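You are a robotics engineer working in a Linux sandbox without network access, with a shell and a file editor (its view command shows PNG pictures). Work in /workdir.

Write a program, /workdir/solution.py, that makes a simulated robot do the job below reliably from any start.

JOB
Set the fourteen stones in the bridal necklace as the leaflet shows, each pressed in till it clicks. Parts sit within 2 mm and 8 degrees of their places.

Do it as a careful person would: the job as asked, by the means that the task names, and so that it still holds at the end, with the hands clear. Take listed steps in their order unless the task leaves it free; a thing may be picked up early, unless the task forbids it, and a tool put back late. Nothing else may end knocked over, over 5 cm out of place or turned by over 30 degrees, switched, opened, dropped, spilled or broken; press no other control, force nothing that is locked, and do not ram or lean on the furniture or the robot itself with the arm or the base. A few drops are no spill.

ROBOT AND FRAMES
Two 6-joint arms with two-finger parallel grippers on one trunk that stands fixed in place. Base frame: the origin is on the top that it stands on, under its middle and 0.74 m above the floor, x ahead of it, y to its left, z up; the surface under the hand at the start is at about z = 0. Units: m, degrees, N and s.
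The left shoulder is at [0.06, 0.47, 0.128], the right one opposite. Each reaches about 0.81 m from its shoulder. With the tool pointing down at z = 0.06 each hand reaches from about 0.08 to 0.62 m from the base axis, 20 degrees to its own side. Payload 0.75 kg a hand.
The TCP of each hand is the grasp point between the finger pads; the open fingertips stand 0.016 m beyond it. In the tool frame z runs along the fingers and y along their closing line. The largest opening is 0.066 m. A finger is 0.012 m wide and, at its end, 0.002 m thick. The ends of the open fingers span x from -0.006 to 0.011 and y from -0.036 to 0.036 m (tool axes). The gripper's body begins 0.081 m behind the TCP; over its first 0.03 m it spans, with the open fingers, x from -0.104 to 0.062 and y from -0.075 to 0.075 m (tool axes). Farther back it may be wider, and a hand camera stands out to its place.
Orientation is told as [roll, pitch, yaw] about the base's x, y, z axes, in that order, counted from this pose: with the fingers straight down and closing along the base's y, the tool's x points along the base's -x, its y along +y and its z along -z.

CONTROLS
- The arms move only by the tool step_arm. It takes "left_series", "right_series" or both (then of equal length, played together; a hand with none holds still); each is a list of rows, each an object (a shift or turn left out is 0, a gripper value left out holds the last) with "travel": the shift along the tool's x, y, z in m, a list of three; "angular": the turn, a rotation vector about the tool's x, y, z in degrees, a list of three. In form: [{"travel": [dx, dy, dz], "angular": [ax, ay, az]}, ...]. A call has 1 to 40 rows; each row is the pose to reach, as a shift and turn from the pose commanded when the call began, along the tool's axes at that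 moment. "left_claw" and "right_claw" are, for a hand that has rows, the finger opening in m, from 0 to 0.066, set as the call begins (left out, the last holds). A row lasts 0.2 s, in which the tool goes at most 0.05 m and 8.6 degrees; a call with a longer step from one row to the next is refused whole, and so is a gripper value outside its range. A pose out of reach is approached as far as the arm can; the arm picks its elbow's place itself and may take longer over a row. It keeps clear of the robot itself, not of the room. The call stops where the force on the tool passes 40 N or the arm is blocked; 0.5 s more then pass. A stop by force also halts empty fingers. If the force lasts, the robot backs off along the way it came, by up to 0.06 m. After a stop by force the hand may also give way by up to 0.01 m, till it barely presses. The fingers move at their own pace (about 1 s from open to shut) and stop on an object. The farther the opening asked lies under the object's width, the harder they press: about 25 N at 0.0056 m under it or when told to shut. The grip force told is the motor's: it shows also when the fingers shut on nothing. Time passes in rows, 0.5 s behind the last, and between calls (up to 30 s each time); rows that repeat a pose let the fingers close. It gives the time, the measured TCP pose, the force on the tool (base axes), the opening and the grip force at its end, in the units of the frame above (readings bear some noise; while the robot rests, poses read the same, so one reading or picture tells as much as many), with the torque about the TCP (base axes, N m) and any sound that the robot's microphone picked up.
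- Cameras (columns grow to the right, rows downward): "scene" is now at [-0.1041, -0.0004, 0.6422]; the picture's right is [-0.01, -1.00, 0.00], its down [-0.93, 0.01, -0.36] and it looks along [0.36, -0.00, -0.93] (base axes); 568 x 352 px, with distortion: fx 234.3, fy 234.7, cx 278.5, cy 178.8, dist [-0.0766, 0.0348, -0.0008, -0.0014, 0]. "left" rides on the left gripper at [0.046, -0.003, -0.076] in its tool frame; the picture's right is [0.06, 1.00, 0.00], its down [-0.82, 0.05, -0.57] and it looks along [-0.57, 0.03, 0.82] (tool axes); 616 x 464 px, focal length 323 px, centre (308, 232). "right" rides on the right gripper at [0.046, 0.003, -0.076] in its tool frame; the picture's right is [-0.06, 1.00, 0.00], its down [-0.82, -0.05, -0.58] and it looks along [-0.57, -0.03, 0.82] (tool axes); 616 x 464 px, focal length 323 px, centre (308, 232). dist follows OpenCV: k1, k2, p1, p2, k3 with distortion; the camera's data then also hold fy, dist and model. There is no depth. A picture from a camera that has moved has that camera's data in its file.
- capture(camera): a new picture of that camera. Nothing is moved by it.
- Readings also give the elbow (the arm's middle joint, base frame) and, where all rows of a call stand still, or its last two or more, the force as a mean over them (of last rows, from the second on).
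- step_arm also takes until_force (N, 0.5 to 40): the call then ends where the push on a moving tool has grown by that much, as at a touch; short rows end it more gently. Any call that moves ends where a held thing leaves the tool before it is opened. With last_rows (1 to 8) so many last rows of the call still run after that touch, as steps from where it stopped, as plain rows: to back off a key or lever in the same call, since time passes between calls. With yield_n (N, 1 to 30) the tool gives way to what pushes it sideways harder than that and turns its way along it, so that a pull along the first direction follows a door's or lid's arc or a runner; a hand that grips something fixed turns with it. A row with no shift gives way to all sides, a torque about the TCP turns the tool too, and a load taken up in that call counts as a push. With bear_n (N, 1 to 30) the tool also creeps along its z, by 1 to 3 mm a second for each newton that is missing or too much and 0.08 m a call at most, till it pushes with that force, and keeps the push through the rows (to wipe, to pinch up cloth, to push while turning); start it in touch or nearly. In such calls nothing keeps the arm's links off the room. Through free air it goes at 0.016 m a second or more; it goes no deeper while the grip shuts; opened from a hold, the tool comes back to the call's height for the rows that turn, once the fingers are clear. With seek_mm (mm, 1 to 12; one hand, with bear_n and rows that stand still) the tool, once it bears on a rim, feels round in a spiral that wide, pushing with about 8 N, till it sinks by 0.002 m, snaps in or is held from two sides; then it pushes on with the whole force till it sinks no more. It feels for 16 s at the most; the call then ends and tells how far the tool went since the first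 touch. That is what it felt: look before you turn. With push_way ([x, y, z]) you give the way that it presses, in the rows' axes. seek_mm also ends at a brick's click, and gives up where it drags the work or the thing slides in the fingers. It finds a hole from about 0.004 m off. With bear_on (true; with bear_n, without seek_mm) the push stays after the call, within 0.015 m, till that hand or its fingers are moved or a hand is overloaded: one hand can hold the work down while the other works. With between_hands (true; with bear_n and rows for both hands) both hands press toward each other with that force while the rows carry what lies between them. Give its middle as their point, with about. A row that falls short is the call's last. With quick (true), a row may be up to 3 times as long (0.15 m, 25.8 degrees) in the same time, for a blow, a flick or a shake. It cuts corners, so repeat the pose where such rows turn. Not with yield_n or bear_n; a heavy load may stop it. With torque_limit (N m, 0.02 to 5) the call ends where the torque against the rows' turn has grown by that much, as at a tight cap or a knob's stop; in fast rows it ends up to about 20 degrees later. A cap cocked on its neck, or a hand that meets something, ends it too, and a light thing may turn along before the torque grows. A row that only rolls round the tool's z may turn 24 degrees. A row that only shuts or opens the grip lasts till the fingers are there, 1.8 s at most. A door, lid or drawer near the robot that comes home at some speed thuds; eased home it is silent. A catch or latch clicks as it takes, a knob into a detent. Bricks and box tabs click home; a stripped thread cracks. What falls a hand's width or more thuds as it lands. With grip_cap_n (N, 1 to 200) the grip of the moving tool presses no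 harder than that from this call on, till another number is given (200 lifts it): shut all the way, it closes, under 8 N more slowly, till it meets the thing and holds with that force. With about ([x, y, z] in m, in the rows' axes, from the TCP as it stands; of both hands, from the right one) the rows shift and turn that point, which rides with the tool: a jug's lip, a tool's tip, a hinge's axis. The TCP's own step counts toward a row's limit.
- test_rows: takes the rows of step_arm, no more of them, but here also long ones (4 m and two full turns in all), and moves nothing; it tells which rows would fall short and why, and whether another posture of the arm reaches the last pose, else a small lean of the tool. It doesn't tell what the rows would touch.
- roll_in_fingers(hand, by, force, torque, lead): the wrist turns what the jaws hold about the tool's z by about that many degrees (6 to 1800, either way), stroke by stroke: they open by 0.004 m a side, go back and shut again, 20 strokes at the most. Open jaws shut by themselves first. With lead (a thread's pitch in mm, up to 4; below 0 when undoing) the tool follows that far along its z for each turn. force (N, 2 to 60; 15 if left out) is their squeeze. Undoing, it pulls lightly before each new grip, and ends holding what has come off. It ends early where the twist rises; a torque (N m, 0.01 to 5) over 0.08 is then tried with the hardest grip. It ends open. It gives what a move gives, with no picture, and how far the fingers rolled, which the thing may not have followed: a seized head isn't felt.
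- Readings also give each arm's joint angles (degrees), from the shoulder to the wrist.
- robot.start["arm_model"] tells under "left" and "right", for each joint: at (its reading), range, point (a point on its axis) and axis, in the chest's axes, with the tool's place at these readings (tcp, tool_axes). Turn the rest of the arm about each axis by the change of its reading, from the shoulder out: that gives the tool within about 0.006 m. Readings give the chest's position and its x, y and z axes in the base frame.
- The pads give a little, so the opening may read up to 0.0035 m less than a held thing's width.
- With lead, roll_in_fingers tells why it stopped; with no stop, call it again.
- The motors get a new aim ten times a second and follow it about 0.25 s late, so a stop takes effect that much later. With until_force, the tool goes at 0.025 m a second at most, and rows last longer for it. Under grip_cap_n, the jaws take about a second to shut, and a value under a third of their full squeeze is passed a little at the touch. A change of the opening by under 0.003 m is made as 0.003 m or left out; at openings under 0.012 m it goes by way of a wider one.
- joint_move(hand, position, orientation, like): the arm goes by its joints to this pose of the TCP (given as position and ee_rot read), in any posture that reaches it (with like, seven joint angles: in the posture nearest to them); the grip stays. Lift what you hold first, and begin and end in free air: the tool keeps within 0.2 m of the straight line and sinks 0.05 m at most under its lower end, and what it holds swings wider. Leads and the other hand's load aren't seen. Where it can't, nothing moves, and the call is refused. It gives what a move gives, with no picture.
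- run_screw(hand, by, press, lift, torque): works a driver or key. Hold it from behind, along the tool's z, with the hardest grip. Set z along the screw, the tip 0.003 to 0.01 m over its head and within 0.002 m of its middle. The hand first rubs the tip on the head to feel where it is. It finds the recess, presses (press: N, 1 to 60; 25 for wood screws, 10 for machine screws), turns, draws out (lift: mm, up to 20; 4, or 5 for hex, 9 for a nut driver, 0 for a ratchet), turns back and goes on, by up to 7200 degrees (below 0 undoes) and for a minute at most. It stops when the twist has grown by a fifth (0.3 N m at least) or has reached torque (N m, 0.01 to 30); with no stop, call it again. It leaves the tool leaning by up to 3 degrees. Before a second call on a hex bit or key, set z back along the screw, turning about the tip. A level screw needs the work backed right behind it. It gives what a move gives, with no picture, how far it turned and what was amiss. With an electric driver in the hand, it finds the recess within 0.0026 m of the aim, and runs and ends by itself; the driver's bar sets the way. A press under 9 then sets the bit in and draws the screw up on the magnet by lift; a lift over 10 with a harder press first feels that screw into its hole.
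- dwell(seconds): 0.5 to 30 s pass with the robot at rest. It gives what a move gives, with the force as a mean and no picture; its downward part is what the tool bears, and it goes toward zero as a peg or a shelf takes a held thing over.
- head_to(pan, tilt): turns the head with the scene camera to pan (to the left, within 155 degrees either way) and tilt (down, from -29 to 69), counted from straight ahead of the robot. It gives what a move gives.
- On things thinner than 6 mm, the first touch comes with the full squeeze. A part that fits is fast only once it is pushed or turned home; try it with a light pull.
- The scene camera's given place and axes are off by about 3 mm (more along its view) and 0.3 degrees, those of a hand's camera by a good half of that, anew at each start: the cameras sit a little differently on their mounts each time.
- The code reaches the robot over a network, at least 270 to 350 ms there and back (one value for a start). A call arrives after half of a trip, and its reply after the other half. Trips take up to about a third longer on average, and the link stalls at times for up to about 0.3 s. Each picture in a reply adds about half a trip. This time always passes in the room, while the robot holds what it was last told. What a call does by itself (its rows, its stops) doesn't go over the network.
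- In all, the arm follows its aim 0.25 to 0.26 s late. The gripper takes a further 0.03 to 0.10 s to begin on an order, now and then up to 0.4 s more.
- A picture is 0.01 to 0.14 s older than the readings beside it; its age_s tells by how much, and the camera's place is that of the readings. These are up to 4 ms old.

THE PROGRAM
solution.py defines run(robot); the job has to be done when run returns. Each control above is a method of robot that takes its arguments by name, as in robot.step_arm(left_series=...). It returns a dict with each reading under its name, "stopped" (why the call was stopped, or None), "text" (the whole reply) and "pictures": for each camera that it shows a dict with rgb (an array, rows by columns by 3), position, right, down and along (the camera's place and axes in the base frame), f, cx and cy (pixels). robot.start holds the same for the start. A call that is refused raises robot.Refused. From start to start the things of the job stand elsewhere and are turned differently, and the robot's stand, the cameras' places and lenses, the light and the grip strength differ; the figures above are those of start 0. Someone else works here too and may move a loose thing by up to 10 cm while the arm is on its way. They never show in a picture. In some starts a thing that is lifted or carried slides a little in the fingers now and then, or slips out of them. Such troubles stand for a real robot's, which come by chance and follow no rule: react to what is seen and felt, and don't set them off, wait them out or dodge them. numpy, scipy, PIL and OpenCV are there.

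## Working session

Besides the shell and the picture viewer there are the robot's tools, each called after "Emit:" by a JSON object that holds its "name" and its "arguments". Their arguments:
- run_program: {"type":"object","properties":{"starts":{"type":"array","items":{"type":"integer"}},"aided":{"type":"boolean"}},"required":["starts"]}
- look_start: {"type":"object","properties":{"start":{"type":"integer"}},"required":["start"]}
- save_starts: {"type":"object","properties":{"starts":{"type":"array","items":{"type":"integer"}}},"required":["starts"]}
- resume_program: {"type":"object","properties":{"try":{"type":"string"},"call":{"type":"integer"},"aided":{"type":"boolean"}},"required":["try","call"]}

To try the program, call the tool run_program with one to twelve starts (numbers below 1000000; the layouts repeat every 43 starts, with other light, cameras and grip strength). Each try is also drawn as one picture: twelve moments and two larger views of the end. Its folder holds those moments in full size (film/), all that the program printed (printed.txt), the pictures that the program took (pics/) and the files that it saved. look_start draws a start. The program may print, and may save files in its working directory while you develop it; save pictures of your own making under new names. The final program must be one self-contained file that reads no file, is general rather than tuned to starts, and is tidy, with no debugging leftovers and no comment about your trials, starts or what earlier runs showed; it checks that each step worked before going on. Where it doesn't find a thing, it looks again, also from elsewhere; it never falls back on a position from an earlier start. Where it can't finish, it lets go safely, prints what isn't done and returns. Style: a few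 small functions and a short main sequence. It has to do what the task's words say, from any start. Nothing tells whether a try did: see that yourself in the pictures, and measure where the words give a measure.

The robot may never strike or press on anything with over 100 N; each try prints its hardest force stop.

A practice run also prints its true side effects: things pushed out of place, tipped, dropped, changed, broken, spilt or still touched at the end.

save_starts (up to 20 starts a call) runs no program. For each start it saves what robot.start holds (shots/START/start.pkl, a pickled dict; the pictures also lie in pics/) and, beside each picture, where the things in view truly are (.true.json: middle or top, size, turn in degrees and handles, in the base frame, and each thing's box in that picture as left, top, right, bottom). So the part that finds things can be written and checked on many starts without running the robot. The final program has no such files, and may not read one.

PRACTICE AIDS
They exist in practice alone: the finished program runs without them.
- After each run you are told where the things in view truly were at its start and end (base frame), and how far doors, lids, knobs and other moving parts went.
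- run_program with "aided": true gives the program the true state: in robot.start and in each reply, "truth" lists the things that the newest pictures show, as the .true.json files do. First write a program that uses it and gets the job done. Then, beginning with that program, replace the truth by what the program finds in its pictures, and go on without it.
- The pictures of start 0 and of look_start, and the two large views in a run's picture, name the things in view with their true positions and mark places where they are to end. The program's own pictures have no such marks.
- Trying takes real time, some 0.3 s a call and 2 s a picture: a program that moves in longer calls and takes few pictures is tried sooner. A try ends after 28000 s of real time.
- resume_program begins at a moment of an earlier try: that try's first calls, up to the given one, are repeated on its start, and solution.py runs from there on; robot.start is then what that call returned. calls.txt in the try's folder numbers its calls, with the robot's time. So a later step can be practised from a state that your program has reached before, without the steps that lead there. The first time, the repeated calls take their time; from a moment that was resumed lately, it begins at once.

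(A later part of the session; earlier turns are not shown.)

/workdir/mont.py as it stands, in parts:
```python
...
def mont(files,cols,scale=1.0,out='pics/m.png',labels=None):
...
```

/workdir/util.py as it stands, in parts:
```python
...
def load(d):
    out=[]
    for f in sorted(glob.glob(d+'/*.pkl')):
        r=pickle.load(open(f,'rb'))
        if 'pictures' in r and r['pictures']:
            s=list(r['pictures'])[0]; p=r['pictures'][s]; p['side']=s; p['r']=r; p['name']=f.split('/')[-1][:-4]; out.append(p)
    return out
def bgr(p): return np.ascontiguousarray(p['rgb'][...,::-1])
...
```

```bash
cd /workdir && ls && cat lib2.py
```

```text
allt.pk
an1.py
an10.py
an2.py
an3.py
an4.py
an5.py
an6.py
an7.py
an8.py
an9.py
ba.pk
ba1.py
ba2.py
ba3.pk
ba3.py
lib0.py
lib1.py
lib2.py
lib3.py
mont.py
pics
runs
shots
show.py
solution.py
start0
tab.py
tab2.py
util.py
import numpy as np, cv2, pickle
from scipy.spatial.transform import Rotation as Rot
from scipy.optimize import least_squares
np.set_printoptions(precision=2,suppress=True,linewidth=200)
# millimetres, radians
DOWN = np.diag([-1., 1., -1.])
JOINTS=[0,1,3,4,5,6]
inv=np.linalg.inv
def pose(p=(0,0,0), R=np.eye(3)):
    T=np.eye(4); T[:3,:3]=R; T[:3,3]=p; return T
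def rot(v): return Rot.from_rotvec(v).as_matrix()
def ori(rpy): return Rot.from_euler('xyz', rpy, degrees=True).as_matrix() @ DOWN
def rotvec(R): return Rot.from_matrix(R).as_rotvec()
def apply(T,X): return np.asarray(X)@T[:3,:3].T+T[:3,3]
def unit(v): return v/np.linalg.norm(v,axis=-1,keepdims=True)
def polar(r,deg): a=np.radians(deg); return np.stack([-r*np.cos(a),r*np.sin(a)],-1)
def camT(p): return pose(np.array(p['position'])*1000,Rot.from_matrix(np.array([p['right'],p['down'],p['along']]).T).as_matrix())
def proj(p,T,X):
    c=(np.asarray(X)-T[:3,3])@T[:3,:3]
    return c[...,:2]/np.maximum(c[...,2:],1)*p['f']+[p['cx'],p['cy']]
def back(p,T,uv,z):
    uv=np.asarray(uv,float)
    d=np.concatenate([(uv-[p['cx'],p['cy']])/p['f'],np.ones(uv.shape[:-1]+(1,))],-1)@T[:3,:3].T
    return T[:3,3]+d*((z-T[2,3])/d[...,2])[...,None]
def finger_mask(p,M,w):
    m=np.zeros(p['rgb'].shape[:2],np.uint8)
    for s in(-1,1):
        X=np.array([[9,w/2-1,16],[-4,w/2-1,16],[-22,w/2-1,-70],[10,w/2+70,-70],[20,w/2+50,-30],[14,w/2+14,-15]])*[1,s,1]
        u=proj(p,M,X);cv2.fillConvexPoly(m,cv2.convexHull(u.astype(np.int32)),1)
    return m>0
def along(c,n):
    a,b=c[:-1,None],c[1:,None];X=a+(b-a)*np.linspace(.1,.9,n)[:,None];d=unit(b-a)+0*X
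    return X.reshape(-1,2),np.stack([-d[...,1],d[...,0]],-1).reshape(-1,2)
def contour(cam):
    X=[];N=[];K=[]
    def add(p,z,n,k): X.append(np.c_[p,np.broadcast_to(z,len(p))]);N.append(n);K.append(np.broadcast_to(k,len(p)))
    p,n=along(polar(np.array([58,85.6,122,122,122,122,122,122,122,85.6,58]),[-87.8,-87.8,-66,-44,-22,0,22,44,66,87.8,87.8]),14)
    far=((cam[:2]-p)*n).sum(1)<0;add(p[far],15.2,n[far],0)
    for side,ang in((-1,np.linspace(-160,160,60)),(1,np.r_[95:160:12j,-95:-160:12j])):
        r=np.c_[polar(1,ang),0*ang];c=r*54.45+[0,0,16.8];n=unit(np.cross(np.cross(r,[0,0,1]),c-cam));n*=np.sign((n*r).sum(1))[:,None]*side
        c=c+2.3*n;add(c[:,:2],c[:,2],r[:,:2]*side,0)
    u=polar(1,np.arange(0,360,45))
    for c in polar(90,np.arange(-65,66,13)): add(c+2.6*u,15.05,-u,1)
    for c in [(-48.7,0),(30.7,37.1),(30.7,-37.1),(-142.9,16.3),(-142.9,-16.3)]: add(c+2.15*u,17.5,u,0)
    p,n=along(np.array([[-165,-126.5],[-165,126.5],[68.3,126.5],[68.3,-126.5],[-165,-126.5]]),20)
    far=((cam[:2]-p)*n).sum(1)<0;add(p[far],12,-n[far],2)
    return np.concatenate(X),np.concatenate(N),np.concatenate(K)
def measure(p,im,T,rng):
    X,N,K=contour(T[:3,3]);N=np.c_[N,0*K];uv=proj(p,T,X);tn=proj(p,T,X+np.cross(N,[0,0,.1]))-uv;n=unit(np.c_[tn[:,1],-tn[:,0]])
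    n*=np.sign(((proj(p,T,X+N*.1)-uv)*n).sum(1))[:,None]
    s=np.arange(-rng-4,rng+4.01,.5);q=(uv[:,None]+n[:,None]*s[:,None]).astype(np.float32)
    v=cv2.remap(im,q[...,0],q[...,1],cv2.INTER_LINEAR,borderValue=(np.nan,)*3)
    ch=v@np.float32([.3,.59,.11]);W=v.shape[1];sl=lambda d:slice(8+d,W-8+d)
    g=ch[:,sl(-1)]-ch[:,sl(1)];ins=v[:,sl(-4)];outs=v[:,sl(7)];near=v[:,sl(4)];ins2=v[:,sl(-8)]
    gold=(ins[...,0]>80)&(ins[...,0]>=ins[...,2]-8)
    navy=(outs.max(-1)<140)&(outs[...,2]>.75*outs[...,1])&(outs[...,2]>.6*outs[...,0])
    ok=np.choose(K[:,None],[gold&navy,gold&(near[...,0]>near[...,1]+10)&(near[...,2]>.5*near[...,1]),(ins2[...,1]>ins2[...,0]+5)&(ins2[...,1]>90)&navy])
    g=np.nan_to_num(g);ok[:,1:-1]&=(g[:,1:-1]>=g[:,2:])&(g[:,1:-1]>=g[:,:-2]);ok[:,[0,-1]]=False
    k=np.argmax(g*ok*(1-.3*np.abs(s[8:-8])/rng),1).clip(1,g.shape[1]-2);i=np.arange(len(k))
    a,b,c=g[i,k-1],g[i,k],g[i,k+1];good=ok[i,k]&(b>8)
    off=s[8:-8][k]+.25*(a-c)/(a-2*b+c-1e-9)
    return X[good],(uv+n*off[:,None])[good],n[good]
def nudge(T,x): return T@pose([0,0,100])@pose(x[:3],rot(x[3:]/57.3))@pose([0,0,-100])
def track(p,T0,mask,rngs,sig):
    im=cv2.GaussianBlur(p['rgb'].astype(np.float32),(0,0),.6);im[mask]=np.nan;x=np.zeros(6)
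    for rng in rngs:
        X,m,n=measure(p,im,nudge(T0,x),rng)
        f=lambda x:((proj(p,nudge(T0,x),X)-m)*n).sum(1)
        r0=f(x);J=np.array([(f(x+e*1e-3)-r0)*1e3 for e in np.eye(6)]).T;d=np.zeros(6);s=max(.5,rng/4)
        for k in range(8):
            r=r0+J@d;w=1/(s*s+r*r)/2;H=(J.T*w)@J+np.diag(1/np.square(sig));d=-np.linalg.solve(H,(J.T*w)@r0+x/np.square(sig))
        x=x+d
    return nudge(T0,x),int((np.abs(r)<1).sum()),x
class Kin:
    def __init__(s, start, side):
        m=start['arm_model'][side]; chest=np.array(start['chest position'])
        s.at=np.radians(m['at'])[JOINTS]; s.pts=(np.array(m['point'])[JOINTS]+chest)*1000
        s.ax=unit(np.array(m['axis'])[JOINTS])
        s.lim=np.radians(m['range'])[JOINTS]
        s.home=pose((np.array(m['tcp'])+chest)*1000, Rot.from_matrix(np.array(m['tool_axes']).T).as_matrix())
    def fkj(s,q):
        T=np.eye(4); P=[];A=[]
        for p,a,R in zip(s.pts,s.ax,rot(s.ax*(q-s.at)[:,None])):
            P.append(T[:3,:3]@p+T[:3,3]);A.append(T[:3,:3]@a); T=T@pose(p-R@p,R)
        T=T@s.home
        return T, np.r_[np.cross(A,T[:3,3]-P).T,np.array(A).T*100]
    def fk(s,q): return s.fkj(q)[0]
    def ik(s,G,q,damp=0):
        q0=np.array(q,float);q=q0.copy()
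        for _ in range(40):
            T,J=s.fkj(q); e=np.r_[G[:3,3]-T[:3,3],100*rotvec(G[:3,:3]@T[:3,:3].T)]
            d=np.linalg.solve(J.T@J+(damp+1)*np.eye(6),J.T@e+damp*(q0-q)); q+=d/max(1,np.abs(d).max()/.3)
            if np.abs(d).max()<1e-6: break
        return q
LOG=[]
def dump(robot): pickle.dump((LOG,{k:v for k,v in robot.start.items()}),open('log.pk','wb'))
class Arm(Kin):
    def __init__(s, robot, side):
        super().__init__(robot.start,side)
        s.robot, s.side = robot, side; s.dq=np.zeros(6)
        s.read(robot.start); s.qc=s.q.copy(); s.M=inv(s.T)@camT(robot.start['pictures'][side]);s.M0=s.M.copy()
    def read(s, r):
        s.r = r
        s.T=pose(np.array(r[s.side+'_position'])*1000,ori(r[s.side+'_ee_rot']))
        s.q=s.ik(s.T,np.radians(r[s.side+'_joint angles'])[JOINTS],1e4)
        s.F=np.array(r.get(s.side+'_mean force',r[s.side+'_ft_force']))
        s.open = r[s.side+'_opening']*1000
        return r
    def tool(s): return s.fk(s.q+s.dq)
    def play(s,qs,claw=None,**kw):
        I=inv(s.fk(s.qc)); rows=[]
        for q in qs:
            D=I@s.fk(q); rows.append(dict(travel=list(D[:3,3]/1000),angular=list(np.degrees(rotvec(D[:3,:3])))))
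        a={s.side+'_series':rows}
        if claw is not None: a[s.side+'_claw']=claw/1000
        r=s.read(s.robot.step_arm(**a, **kw)); s.qc=np.array(qs[-1])
        if r['stopped'] or 'bear_n' in kw: s.qc=s.q.copy()
        return r
    def goq(s,q,hold=0,step=25,**kw):
        A,B=s.fk(s.qc),s.fk(q)
        n=int(max(1,np.ceil(np.linalg.norm(A[:3,3]-B[:3,3])/step),np.ceil(np.degrees(np.abs(q-s.qc).max())/5.5)))
        qs=[s.qc+(q-s.qc)*k/n for k in range(1,n+1)]+[q]*hold
        for k in range(0,len(qs),40): r=s.play(qs[k:k+40],**kw)
        return r
    def solve(s,G):
        sg=1 if s.side=='left' else -1
        az=np.arctan2(G[1,3]-s.pts[0][1],G[0,3]-s.pts[0][0]);yaw=np.arctan2(-G[0,1],G[1,1])
        q0=np.array([-sg*az,.4,1.2,0,1.5,(sg*(yaw-az)+np.pi)%(2*np.pi)-np.pi])
        return s.ik(G,q0)-s.dq
    def go(s,G,**kw): return s.goq(s.solve(G),**kw)
    def rec(s,tag='',pic=False,**kw):
        d=dict(tag=tag,qc=s.qc.copy(),q=s.q.copy(),dq=s.dq.copy(),M=s.M.copy(),M0=s.M0,F=s.F.copy(),T=s.T.copy(),tool=s.tool(),open=s.open,r={k:v for k,v in s.r.items() if k!='pictures'},side=s.side,**kw)
        if pic: c=s.robot.capture(camera=s.side); d['pic']=c['pictures'][s.side]; d['truth']=c.get('truth')
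        LOG.append(d)
        return d
def at(x,y,z,yaw=0,pitch=0): return pose([x,y,z],Rot.from_euler('z',yaw,degrees=True).as_matrix()@ori([0,pitch,0]))
def calibrate(A,N,park=None):
    D=[];sg=1 if A.side=='left' else -1
    for x,y,z,yaw,pitch in [(-70,0,120,0,20),(-70,0,70,0,0),(-70,0,80,-70*sg,0),(-60,0,80,-150*sg,0),(-60,0,80,50*sg,0)]:
        A.go(N@at(x,y,z,yaw,pitch),claw=66,hold=2);d=A.rec('cal',True);p=d['pic']
        T,n,e=track(p,inv(N)@A.tool()@A.M,finger_mask(p,A.M,A.open),[25,20,15,10,8,6,4,3,2] if not D else [10,8,6,4,3,2],[10,10,10,4,4,4]);print('cal',n,e)
        D.append((A.q.copy(),N@T))
        def f(x):
            o=[]
            for q,T in D:
                E=inv(T@pose([0,0,120]))@A.fk(q+x[:6]/57.3)@pose(x[6:])@A.M0@pose([0,0,120]);o+=list(E[:3,3]/.4)+list(rotvec(E[:3,:3])*57.3/.15)
            return np.r_[o,x[:6]/2,x[6:]/1.3]
        r=least_squares(f,np.zeros(9));A.dq=r.x[:6]/57.3;A.M=pose(r.x[6:])@A.M0;print('   ',r.x,np.abs(r.fun).max())
```

```bash
cd /workdir && diff lib2.py lib3.py; cat util.py; cat mont.py; cat tab.py; ls runs; ls shots/3 shots/3/pics
```

```text
148a149,160
> 
> PLAY=np.radians([.28,.8,.3,.3,.15,.3])
> def reach(A,G,step=25,hold=0,**kw):
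>     if not hasattr(A,'mid'): A.mid=np.radians([0,-1.1,0,.5,0,0])
>     q=A.solve(G);e=q-A.q;q0=A.q.copy()
>     qc=np.where(np.abs(e)>np.radians([.04,.04,.06,.15,.12,.3]),q+A.mid+.9*PLAY*np.sign(e),A.qc)
>     r=A.goq(qc,step=step,hold=hold,**kw)
>     d=A.q-q0
>     if not r['stopped']: A.mid=np.where(np.abs(d)>np.radians(.1),A.qc-A.q-.9*PLAY*np.sign(d),A.mid)
>     return G[:3,3]-A.tool()[:3,3]
> def short(r,side):
>     return ' | '.join(l for l in r['text'].split('\n') if not l.startswith(('left_','right_','chest','head','left joints','right joints','time')))
import pickle,glob,cv2,numpy as np
from mont import mont
def load(d):
    out=[]
    for f in sorted(glob.glob(d+'/*.pkl')):
        r=pickle.load(open(f,'rb'))
        if 'pictures' in r and r['pictures']:
            s=list(r['pictures'])[0]; p=r['pictures'][s]; p['side']=s; p['r']=r; p['name']=f.split('/')[-1][:-4]; out.append(p)
    return out
def bgr(p): return np.ascontiguousarray(p['rgb'][...,::-1])
def camT(p):
    T=np.eye(4);T[:3,:3]=np.array([p['right'],p['down'],p['along']]).T
    u,_,v=np.linalg.svd(T[:3,:3]);T[:3,:3]=u@v;T[:3,3]=p['position'];return T
def proj(p,T,X):
    c=(np.asarray(X)-T[:3,3])@T[:3,:3]
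    return np.stack([p['cx']+p['f']*c[...,0]/c[...,2],p['cy']+p['f']*c[...,1]/c[...,2]],-1)
def back(p,T,uv,z):
    uv=np.asarray(uv,float)
    d=np.stack([(uv[...,0]-p['cx'])/p['f'],(uv[...,1]-p['cy'])/p['f'],np.ones(uv.shape[:-1])],-1)@T[:3,:3].T
    return T[:3,3]+d*((z-T[2,3])/d[...,2])[...,None]
def rect(p,T,c,z,half=0.125,res=0.0003):
    g=np.arange(-half,half,res);X,Y=np.meshgrid(g,g,indexing='ij')
    uv=proj(p,T,np.stack([c[0]+X,c[1]+Y,np.full_like(X,z)],-1)).astype(np.float32)
    return cv2.remap(bgr(p),uv[...,0],uv[...,1],cv2.INTER_CUBIC)
import cv2,sys,numpy as np
def mont(files,cols,scale=1.0,out='pics/m.png',labels=None):
    ims=[f if not isinstance(f,str) else cv2.imread(f) for f in files]
    ims=[cv2.resize(i,None,fx=scale,fy=scale,interpolation=cv2.INTER_CUBIC if scale>1 else cv2.INTER_AREA) for i in ims]
    h=max(i.shape[0] for i in ims);w=max(i.shape[1] for i in ims)
    rows=(len(ims)+cols-1)//cols
    M=np.zeros((rows*h,cols*w,3),np.uint8)
    for k,i in enumerate(ims):
        i=i.copy()
        if labels: cv2.putText(i,str(labels[k]),(3,14),0,0.45,(0,0,0),3);cv2.putText(i,str(labels[k]),(3,14),0,0.45,(0,255,255),1)
        M[k//cols*h:k//cols*h+i.shape[0],k%cols*w:k%cols*w+i.shape[1]]=i
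    cv2.imwrite(out,M)
if __name__=='__main__':
    mont(sys.argv[4:],int(sys.argv[1]),float(sys.argv[2]),sys.argv[3],[f.split('/')[-1][:-4] for f in sys.argv[4:]])
import json,sys,glob
for s in map(int,sys.argv[1:]):
    th={}
    for c in ['scene','left','right']:
        for t in json.load(open(f'shots/{s}/pics/000_{c}.true.json'))['things']:
            th[(t['name'],tuple(t['centre']))]=t
    print('START',s)
    for t in th.values():
        print('  ',t['name'].ljust(20),t['centre'],t['size'],t['yaw'],t['tilt'],t['foot_top_z'],{k:v for k,v in t.items() if k not in('name','centre','size','yaw','tilt','foot_top_z','box')} or '')
002_start1
005_start0
006_start0
007_start0
008_start0
009_start0
010_start0
011_start3
012_start3
013_start3
014_start3
shots/3:
pics
start.pkl

shots/3/pics:
000_left.json
000_left.png
000_left.true.json
000_right.json
000_right.png
000_right.true.json
000_scene.json
000_scene.png
000_scene.true.json
```

View /workdir/start0/pics/000_scene.png

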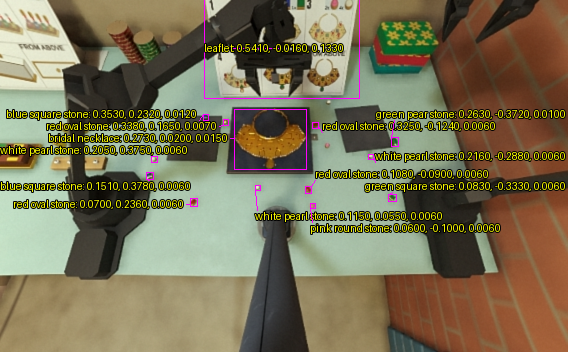

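View /workdir/start0/pics/000_left.png

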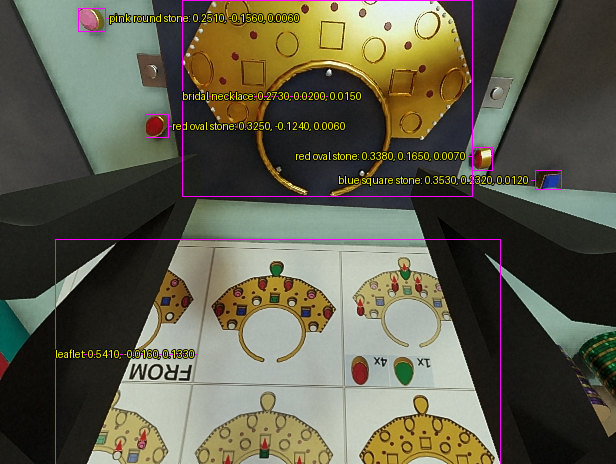

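```bash
cd /workdir && python3 tab.py 0 14; cat shots/3/pics/000_scene.json; python3 -c "
import pickle
s=pickle.load(open('shots/3/start.pkl','rb'))
print(s.keys()); print(s['arm_model']['left']); print(s['text'])"
```

```text
START 0
   green square stone   [0.083, -0.333, 0.006] [0.014, 0.014, 0.012] 137.0 0 [0.0, 0.013] 
   blue square stone    [0.353, 0.232, 0.012] [0.014, 0.014, 0.012] -170.0 0 [0.006, 0.019] 
   blue square stone    [0.151, 0.378, 0.006] [0.014, 0.014, 0.012] 114.0 0 [0.0, 0.013] 
   white pearl stone    [0.216, -0.288, 0.006] [0.014, 0.014, 0.012] 180.0 0 [0.0, 0.013] 
   white pearl stone    [0.417, -0.175, 0.006] [0.014, 0.014, 0.012] -2.0 0 [0.0, 0.013] 
   white pearl stone    [0.205, 0.375, 0.006] [0.014, 0.014, 0.012] 145.0 0 [0.0, 0.013] 
   white pearl stone    [0.115, 0.055, 0.006] [0.014, 0.014, 0.012] -139.0 0 [0.0, 0.013] 
   pink round stone     [0.251, -0.156, 0.006] [0.014, 0.014, 0.012] 133.0 0 [0.0, 0.013] 
   pink round stone     [0.06, -0.1, 0.006] [0.014, 0.014, 0.012] 158.0 0 [0.0, 0.013] 
   red oval stone       [0.108, -0.09, 0.006] [0.014, 0.021, 0.012] -63.0 0 [0.0, 0.013] 
   red oval stone       [0.338, 0.165, 0.007] [0.014, 0.021, 0.012] 18.0 90 [-0.002, 0.016] 
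   red oval stone       [0.325, -0.124, 0.006] [0.014, 0.021, 0.012] 47.0 0 [0.0, 0.013] 
   red oval stone       [0.07, 0.236, 0.006] [0.014, 0.021, 0.012] -120.0 0 [0.0, 0.013] 
   green pear stone     [0.263, -0.372, 0.01] [0.021, 0.03, 0.012] 79.0 21 [-0.001, 0.021] 
   bridal necklace      [0.273, 0.02, 0.015] [0.223, 0.212, 0.006] -90.0 0 [0.012, 0.018] 
   leaflet              [0.541, -0.016, 0.133] [0.42, 0.193, 0.265] -89.0 0 [0.0, 0.265] 
START 14
   green square stone   [0.468, -0.268, 0.006] [0.014, 0.014, 0.012] 124.0 0 [0.0, 0.013] 
   blue square stone    [0.394, 0.139, 0.006] [0.014, 0.014, 0.012] -54.0 0 [0.0, 0.013] 
   blue square stone    [0.364, 0.187, 0.012] [0.014, 0.014, 0.012] 2.0 0 [0.006, 0.019] 
   white pearl stone    [0.095, -0.321, 0.006] [0.014, 0.014, 0.012] -38.0 0 [0.0, 0.013] 
   white pearl stone    [0.126, -0.058, 0.006] [0.014, 0.014, 0.012] 120.0 0 [0.0, 0.013] 
   white pearl stone    [0.43, 0.294, 0.006] [0.014, 0.014, 0.012] 82.0 0 [0.0, 0.013] 
   white pearl stone    [0.192, 0.365, 0.006] [0.014, 0.014, 0.012] 40.0 0 [0.0, 0.013] 
   pink round stone     [0.166, -0.035, 0.006] [0.014, 0.014, 0.012] 139.0 0 [0.0, 0.013] 
   pink round stone     [0.366, -0.193, 0.007] [0.014, 0.014, 0.012] -149.0 129 [-0.005, 0.018] 
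   red oval stone       [0.183, -0.381, 0.006] [0.014, 0.021, 0.012] 156.0 0 [0.0, 0.013] 
   red oval stone       [0.171, 0.131, 0.006] [0.014, 0.021, 0.012] 75.0 0 [0.0, 0.013] 
   red oval stone       [0.258, -0.18, 0.006] [0.014, 0.021, 0.012] 26.0 0 [0.0, 0.013] 
   red oval stone       [0.057, 0.194, 0.006] [0.014, 0.021, 0.012] -77.0 0 [0.0, 0.013] 
   green pear stone     [0.13, 0.016, 0.006] [0.021, 0.03, 0.012] 13.0 0 [0.0, 0.013] 
   bridal necklace      [0.323, -0.03, 0.015] [0.223, 0.212, 0.006] -90.0 0 [0.012, 0.018] 
   leaflet              [0.573, -0.016, 0.133] [0.42, 0.193, 0.265] -98.0 0 [0.0, 0.265] 
{"position": [-0.0949, -0.0109, 0.6509], "right": [-0.1652, -0.9863, 0.0], "down": [-0.8594, 0.144, -0.4907], "along": [0.4839, -0.0811, -0.8713], "f": 303.8, "cx": 278.5, "cy": 178.8, "fy": 304.3, "dist": [-0.0766, 0.0348, -0.0008, -0.0014, 0], "model": "radial", "age_s": 0.108}dict_keys(['stopped', 'text', 'time', 'left_position', 'left_ee_rot', 'left_ft_force', 'left_wrist_torque', 'left_opening', 'left_finger_force', 'left_joint angles', 'left_elbow', 'right_position', 'right_ee_rot', 'right_ft_force', 'right_wrist_torque', 'right_opening', 'right_finger_force', 'right_joint angles', 'right_elbow', 'chest position', 'chest axes', 'head pan, tilt', 'pictures', 'arm_model'])
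{'at': [54.44, 29.51, 0.0, 50.16, 0.02, 101.76, 53.98], 'range': [[-175.0, 175.0], [-104.0, 70.0], [0.0, 0.0], [2.0, 178.0], [-175.0, 175.0], [-105.0, 126.0], [-175.0, 175.0]], 'point': [[0.06, 0.47, -0.048], [0.06, 0.47, 0.0], [0.06, 0.47, 0.0], [0.1761, 0.3076, 0.2318], [0.2905, 0.1476, 0.2676], [0.3477, 0.0675, 0.2856], [0.3462, 0.0696, 0.1809]], 'axis': [[0.0, 0.0, -1.0], [0.8135, 0.5816, 0.0], [0.0, 0.0, 0.0], [0.8135, 0.5816, 0.0], [-0.5722, 0.8003, -0.1793], [0.8135, 0.5815, -0.0004], [0.0149, -0.0201, 0.9997]], 'slides': [False, False, False, False, False, False, False], 'tcp': [0.3448, 0.0716, 0.0859], 'tool_axes': [[-0.9999, 0.0071, 0.0142], [0.0074, 0.9998, 0.02], [-0.0141, 0.0201, -0.9997]]}
time: 0.0
left_position: [0.3448, 0.0717, 0.2139]
left_ee_rot: [1.1, 0.8, -0.4]
left_ft_force: [-0.4, 0.9, -0.7]
left_wrist_torque: [-0.02, 0.0, 0.03]
left_opening: 0.0659
left_finger_force: 0.0
left_joint angles: [54.4, 29.5, 0.0, 50.2, 0.0, 101.8, 54.0]
left_elbow: [0.1758, 0.3081, 0.36]
right_position: [0.4409, -0.3951, 0.216]
right_ee_rot: [-0.3, 1.1, 0.1]
right_ft_force: [-0.3, 0.0, -0.1]
right_wrist_torque: [0.01, 0.01, 0.0]
right_opening: 0.0659
right_finger_force: 0.1
right_joint angles: [11.1, 6.3, 0.0, 84.4, -0.1, 90.5, 11.0]
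right_elbow: [0.1511, -0.4518, 0.4202]
chest position: [0.0001, 0.0, 0.1279]
chest axes: [[1.0, 0.0, 0.0], [0.0, 1.0, 0.0], [0.0, 0.0, 1.0]]
head pan, tilt: [-9.5, 60.6]
```

```bash
cd /workdir && cat > t1.py <<'E'
import pickle,numpy as np
from util import *
L,S=pickle.load(open('runs/011_start3/log.pk','rb'))
ims=[];lab=[]
for i,d in enumerate(L):
    if 'pic' in d: print(i,d['tag'],d['tool'][:3,3].round(1),round(d['open'],1))
sel=[i for i,d in enumerate(L) if 'pic' in d][5:14]
mont([bgr(L[i]['pic']) for i in sel],3,0.8,'pics/m.png',[f"{i} {L[i]['tag']}" for i in sel])
E
python3 t1.py
```

```text
0 cal [305.  -33.2 116.3] 65.9
1 cal [305.9 -33.1  59.1] 65.9
2 cal [305.3 -36.1  63.6] 65.9
3 cal [311.7 -31.9  69.8] 65.9
4 cal [312.2 -31.4  70.8] 65.9
5 over [174.9 -80.5  93.7] 34.0
6 pre [176.  -82.   20.4] 34.0
7 grip [176.  -82.   20.3] 13.2
8 slot [301.2 -27.1  65.2] 13.2
9 put [303.2 -28.9  40. ] 13.2
10 seek [303.2 -31.2  33.6] 13.2
11 after [305.6 -31.5  64.5] 26.2
12 over [ 162.3 -131.6  103.5] 34.3
13 pre [ 162.5 -134.8   21.1] 34.3
14 grip [ 162.5 -134.7   20.9] 12.4
15 slot [310.  -59.8  65.6] 12.4
16 put [311.9 -59.2  39.5] 12.4
17 seek [310.6 -62.1  33.2] 12.4
18 after [309.  -57.2  76.2] 26.2
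19 over [ 254.2 -283.9   93.4] 34.3
20 pre [ 258.5 -289.1   28.3] 34.3
21 grip [ 258.7 -288.5   28.5] 12.4
22 slot [310.2   4.7  60.8] 12.4
23 put [308.7   1.9  40.5] 12.4
24 seek [313.    1.2  34.5] 12.4
25 after [310.4   0.6  73.7] 26.5
26 over [143.5 -46.8  92.3] 34.3
27 pre [147.3 -51.1  21.7] 34.3
28 grip [147.2 -51.   19.7] 12.4
29 slot [293.7 -94.6  63.1] 12.4
30 put [296.3 -98.9  37.3] 12.4
31 seek [294.8 -93.7  33.5] 12.4
32 after [294.2 -95.6  64.4] 26.5
33 over [ 289.4 -303.7   88.9] 34.6
34 pre [ 292.  -306.    27.1] 34.6
35 grip [ 292.  -306.    26.7] 12.4
36 slot [272.4 -52.1  64. ] 12.4
37 put [270.7 -52.2  40.5] 12.4
38 seek [271.1 -50.3  36.4] 12.4
39 after [263.6 -53.2  66.1] 26.2
40 over [ 391.5 -219.7   93.7] 34.3
41 pre [ 390.  -221.3   21.2] 34.3
42 grip [ 389.2 -220.8   20.3] 12.4
43 slot [271.6  -4.6  64.2] 12.4
44 put [266.3  -5.1  42.5] 12.4
45 seek [266.8  -4.8  37.5] 12.2
46 after [243.1   5.7  62.8] 26.2
47 over [ 272.2 -381.1   90.4] 34.0
48 pre [ 274.  -378.7   27.1] 34.0
49 grip [ 274.  -379.1   26. ] 20.0
50 slot [239.4 -26.8  65.8] 20.0
51 put [238.9 -25.6  41.7] 20.0
52 seek [238.7 -26.5  34.6] 20.0
53 after [260.3 -37.5  73.1] 25.9
```

View /workdir/pics/m.png

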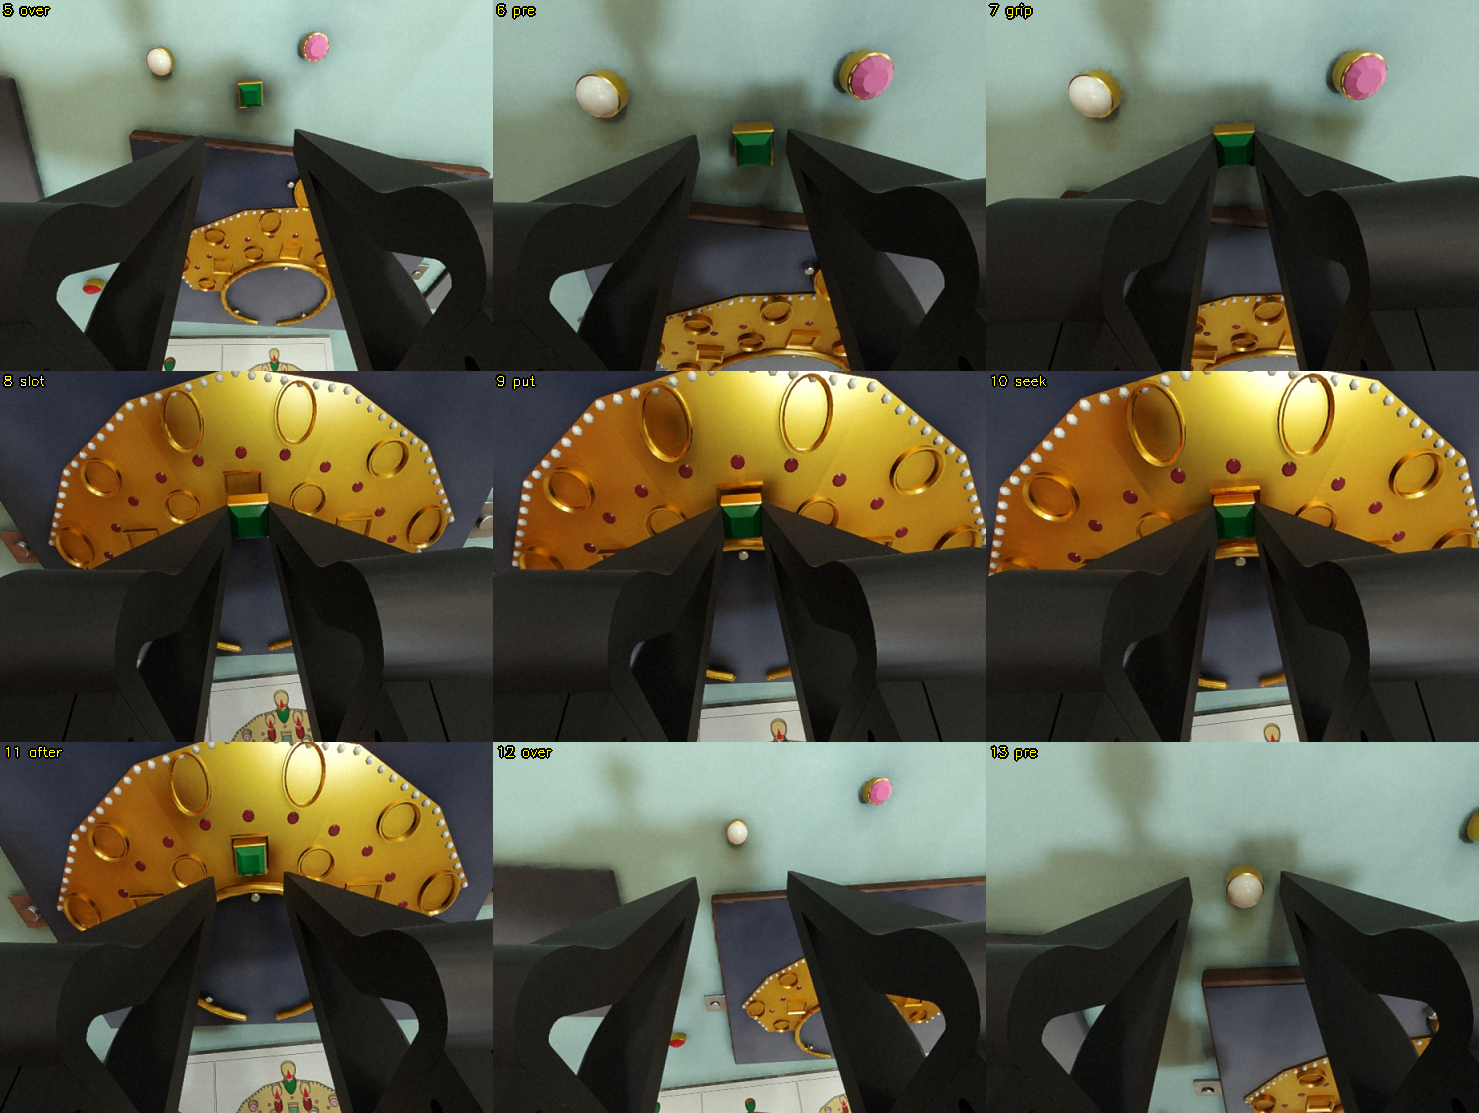

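```bash
cd /workdir && cat an10.py; cat solution.py | tail -45; python3 - <<'E'
from mont import mont
mont([f'shots/{s}/pics/000_scene.png' for s in (2,9,14,21,31,37)],2,1.3,'pics/m.png',[2,9,14,21,31,37])
E
```

```text
from lib2 import *
import re
LOG,start=pickle.load(open('runs/014_start3/log.pk','rb'))
K=Kin(start,'right')
def box(x,y,z): return np.array([[a,b,c] for a in x for b in y for c in z],float)
parts=dict(tip=box([-4,9],[-36,36],[16]),finger=box([-26,31],[-55,-20,20,55],[-44]),rail=box([-25,25],[-77,-38,0,38,77],[-78,-102]),cam=box([55],[-8,8],[-85]),br=box([-113,-70],[-30,0,30],[-104,-145]),wrist=box([-30,30],[-30,30],[-170,-215]))
rows=[]
for l in LOG:
    m=re.search(r'\(row (\d+): (.*)',l['text'])
    if m and 'meet' in m.group(2)[:25] and int(m.group(1))>10:
        q=l['qs'][int(m.group(1))-2];T=K.fk(q);o=[]
        for k,P in parts.items():
            X=apply(T,P)
            if l['pole']: d=np.hypot(X[:,0]+X[:,2]*.0,X[:,1])
            else: d=np.hypot(X[:,0]-60,X[:,1]+470)
            i=d.argmin();o.append((d[i],k,X[i]))
        o.sort(key=lambda a:a[0]);rows.append((l['pole'],o[0][2][2],o[0][0],o[0][1],o[0][2],[(k,int(d),int(X[2])) for d,k,X in o[1:3]],int(l['z']),int(np.degrees(q[1]))))
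for r in sorted(rows,key=lambda r:r[:2]): print(r[0],int(r[2]),r[3],r[4].astype(int),*r[5:])
def at(x,y,z,yaw=0,pitch=0): return pose([x,y,z],Rot.from_euler('z',yaw,degrees=True).as_matrix()@ori([0,pitch,0]))
def calibrate(A,N,park=None):
    D=[];sg=1 if A.side=='left' else -1
    for x,y,z,yaw,pitch in [(-70,0,120,0,20),(-70,0,70,0,0),(-70,0,80,-70*sg,0),(-60,0,80,-150*sg,0),(-60,0,80,50*sg,0)]:
        A.go(N@at(x,y,z,yaw,pitch),claw=66,hold=2);d=A.rec('cal',True);p=d['pic']
        T,n,e=track(p,inv(N)@A.tool()@A.M,finger_mask(p,A.M,A.open),[25,20,15,10,8,6,4,3,2] if not D else [10,8,6,4,3,2],[10,10,10,4,4,4]);print('cal',n,e)
        D.append((A.q.copy(),N@T))
        def f(x):
            o=[]
            for q,T in D:
                E=inv(T@pose([0,0,120]))@A.fk(q+x[:6]/57.3)@pose(x[6:])@A.M0@pose([0,0,120]);o+=list(E[:3,3]/.4)+list(rotvec(E[:3,:3])*57.3/.15)
            return np.r_[o,x[:6]/2,x[6:]/1.3]
        r=least_squares(f,np.zeros(9));A.dq=r.x[:6]/57.3;A.M=pose(r.x[6:])@A.M0;print('   ',r.x,np.abs(r.fun).max())

PLAY=np.radians([.28,.8,.3,.3,.15,.3])
def reach(A,G,step=25,hold=0,**kw):
    if not hasattr(A,'mid'): A.mid=np.radians([0,-1.1,0,.5,0,0])
    q=A.solve(G);e=q-A.q;q0=A.q.copy()
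    qc=np.where(np.abs(e)>np.radians([.04,.04,.06,.15,.12,.3]),q+A.mid+.9*PLAY*np.sign(e),A.qc)
    r=A.goq(qc,step=step,hold=hold,**kw)
    d=A.q-q0
    if not r['stopped']: A.mid=np.where(np.abs(d)>np.radians(.1),A.qc-A.q-.9*PLAY*np.sign(d),A.mid)
    return G[:3,3]-A.tool()[:3,3]
def short(r,side):
    return ' | '.join(l for l in r['text'].split('\n') if not l.startswith(('left_','right_','chest','head','left joints','right joints','time')))
import re
def lean(x,y,z,yaw,pitch): return at(x,y,z,yaw,pitch)
def run(robot):
    L=Arm(robot,'left'); R=Arm(robot,'right');A=R
    L.go(at(300,400,220));R.go(at(230,-230,120));rng=np.random.default_rng(0);out=[]
    for k in range(170):
        pole=k%2;az=np.radians(rng.uniform(-100,30) if pole else rng.uniform(0,110));c=np.array([0,0] if pole else [60,-470])
        yaw=rng.uniform(-180,180);pitch=rng.choice([0,0,rng.uniform(-35,35)]);z=rng.choice([20,20,70,130])
        rs=np.linspace(190,40,31) if pole else np.linspace(250,90,31)
        Gs=[at(*(c+r*np.array([np.cos(az),np.sin(az)])),z,yaw,pitch) for r in rs]
        q=A.solve(Gs[0]);qs=[A.qc+(q-A.qc)*i/9 for i in range(1,10)]
        for G in Gs: q=A.ik(G,q);qs.append(q)
        if np.abs(np.array(qs)[:,5]).max()>3.0: continue
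        I=inv(A.fk(A.qc));rows=[]
        for q in qs:
            D=I@A.fk(q); rows.append(dict(travel=list(D[:3,3]/1000),angular=list(np.degrees(rotvec(D[:3,:3])))))
        try: t=robot.test_rows(right_series=rows)['text']
        except robot.Refused as e: print('refused',e);continue
        out.append(dict(pole=pole,qs=qs,text=t,yaw=yaw,pitch=pitch,z=z,az=az))
    LOG.extend(out);dump(robot)
```

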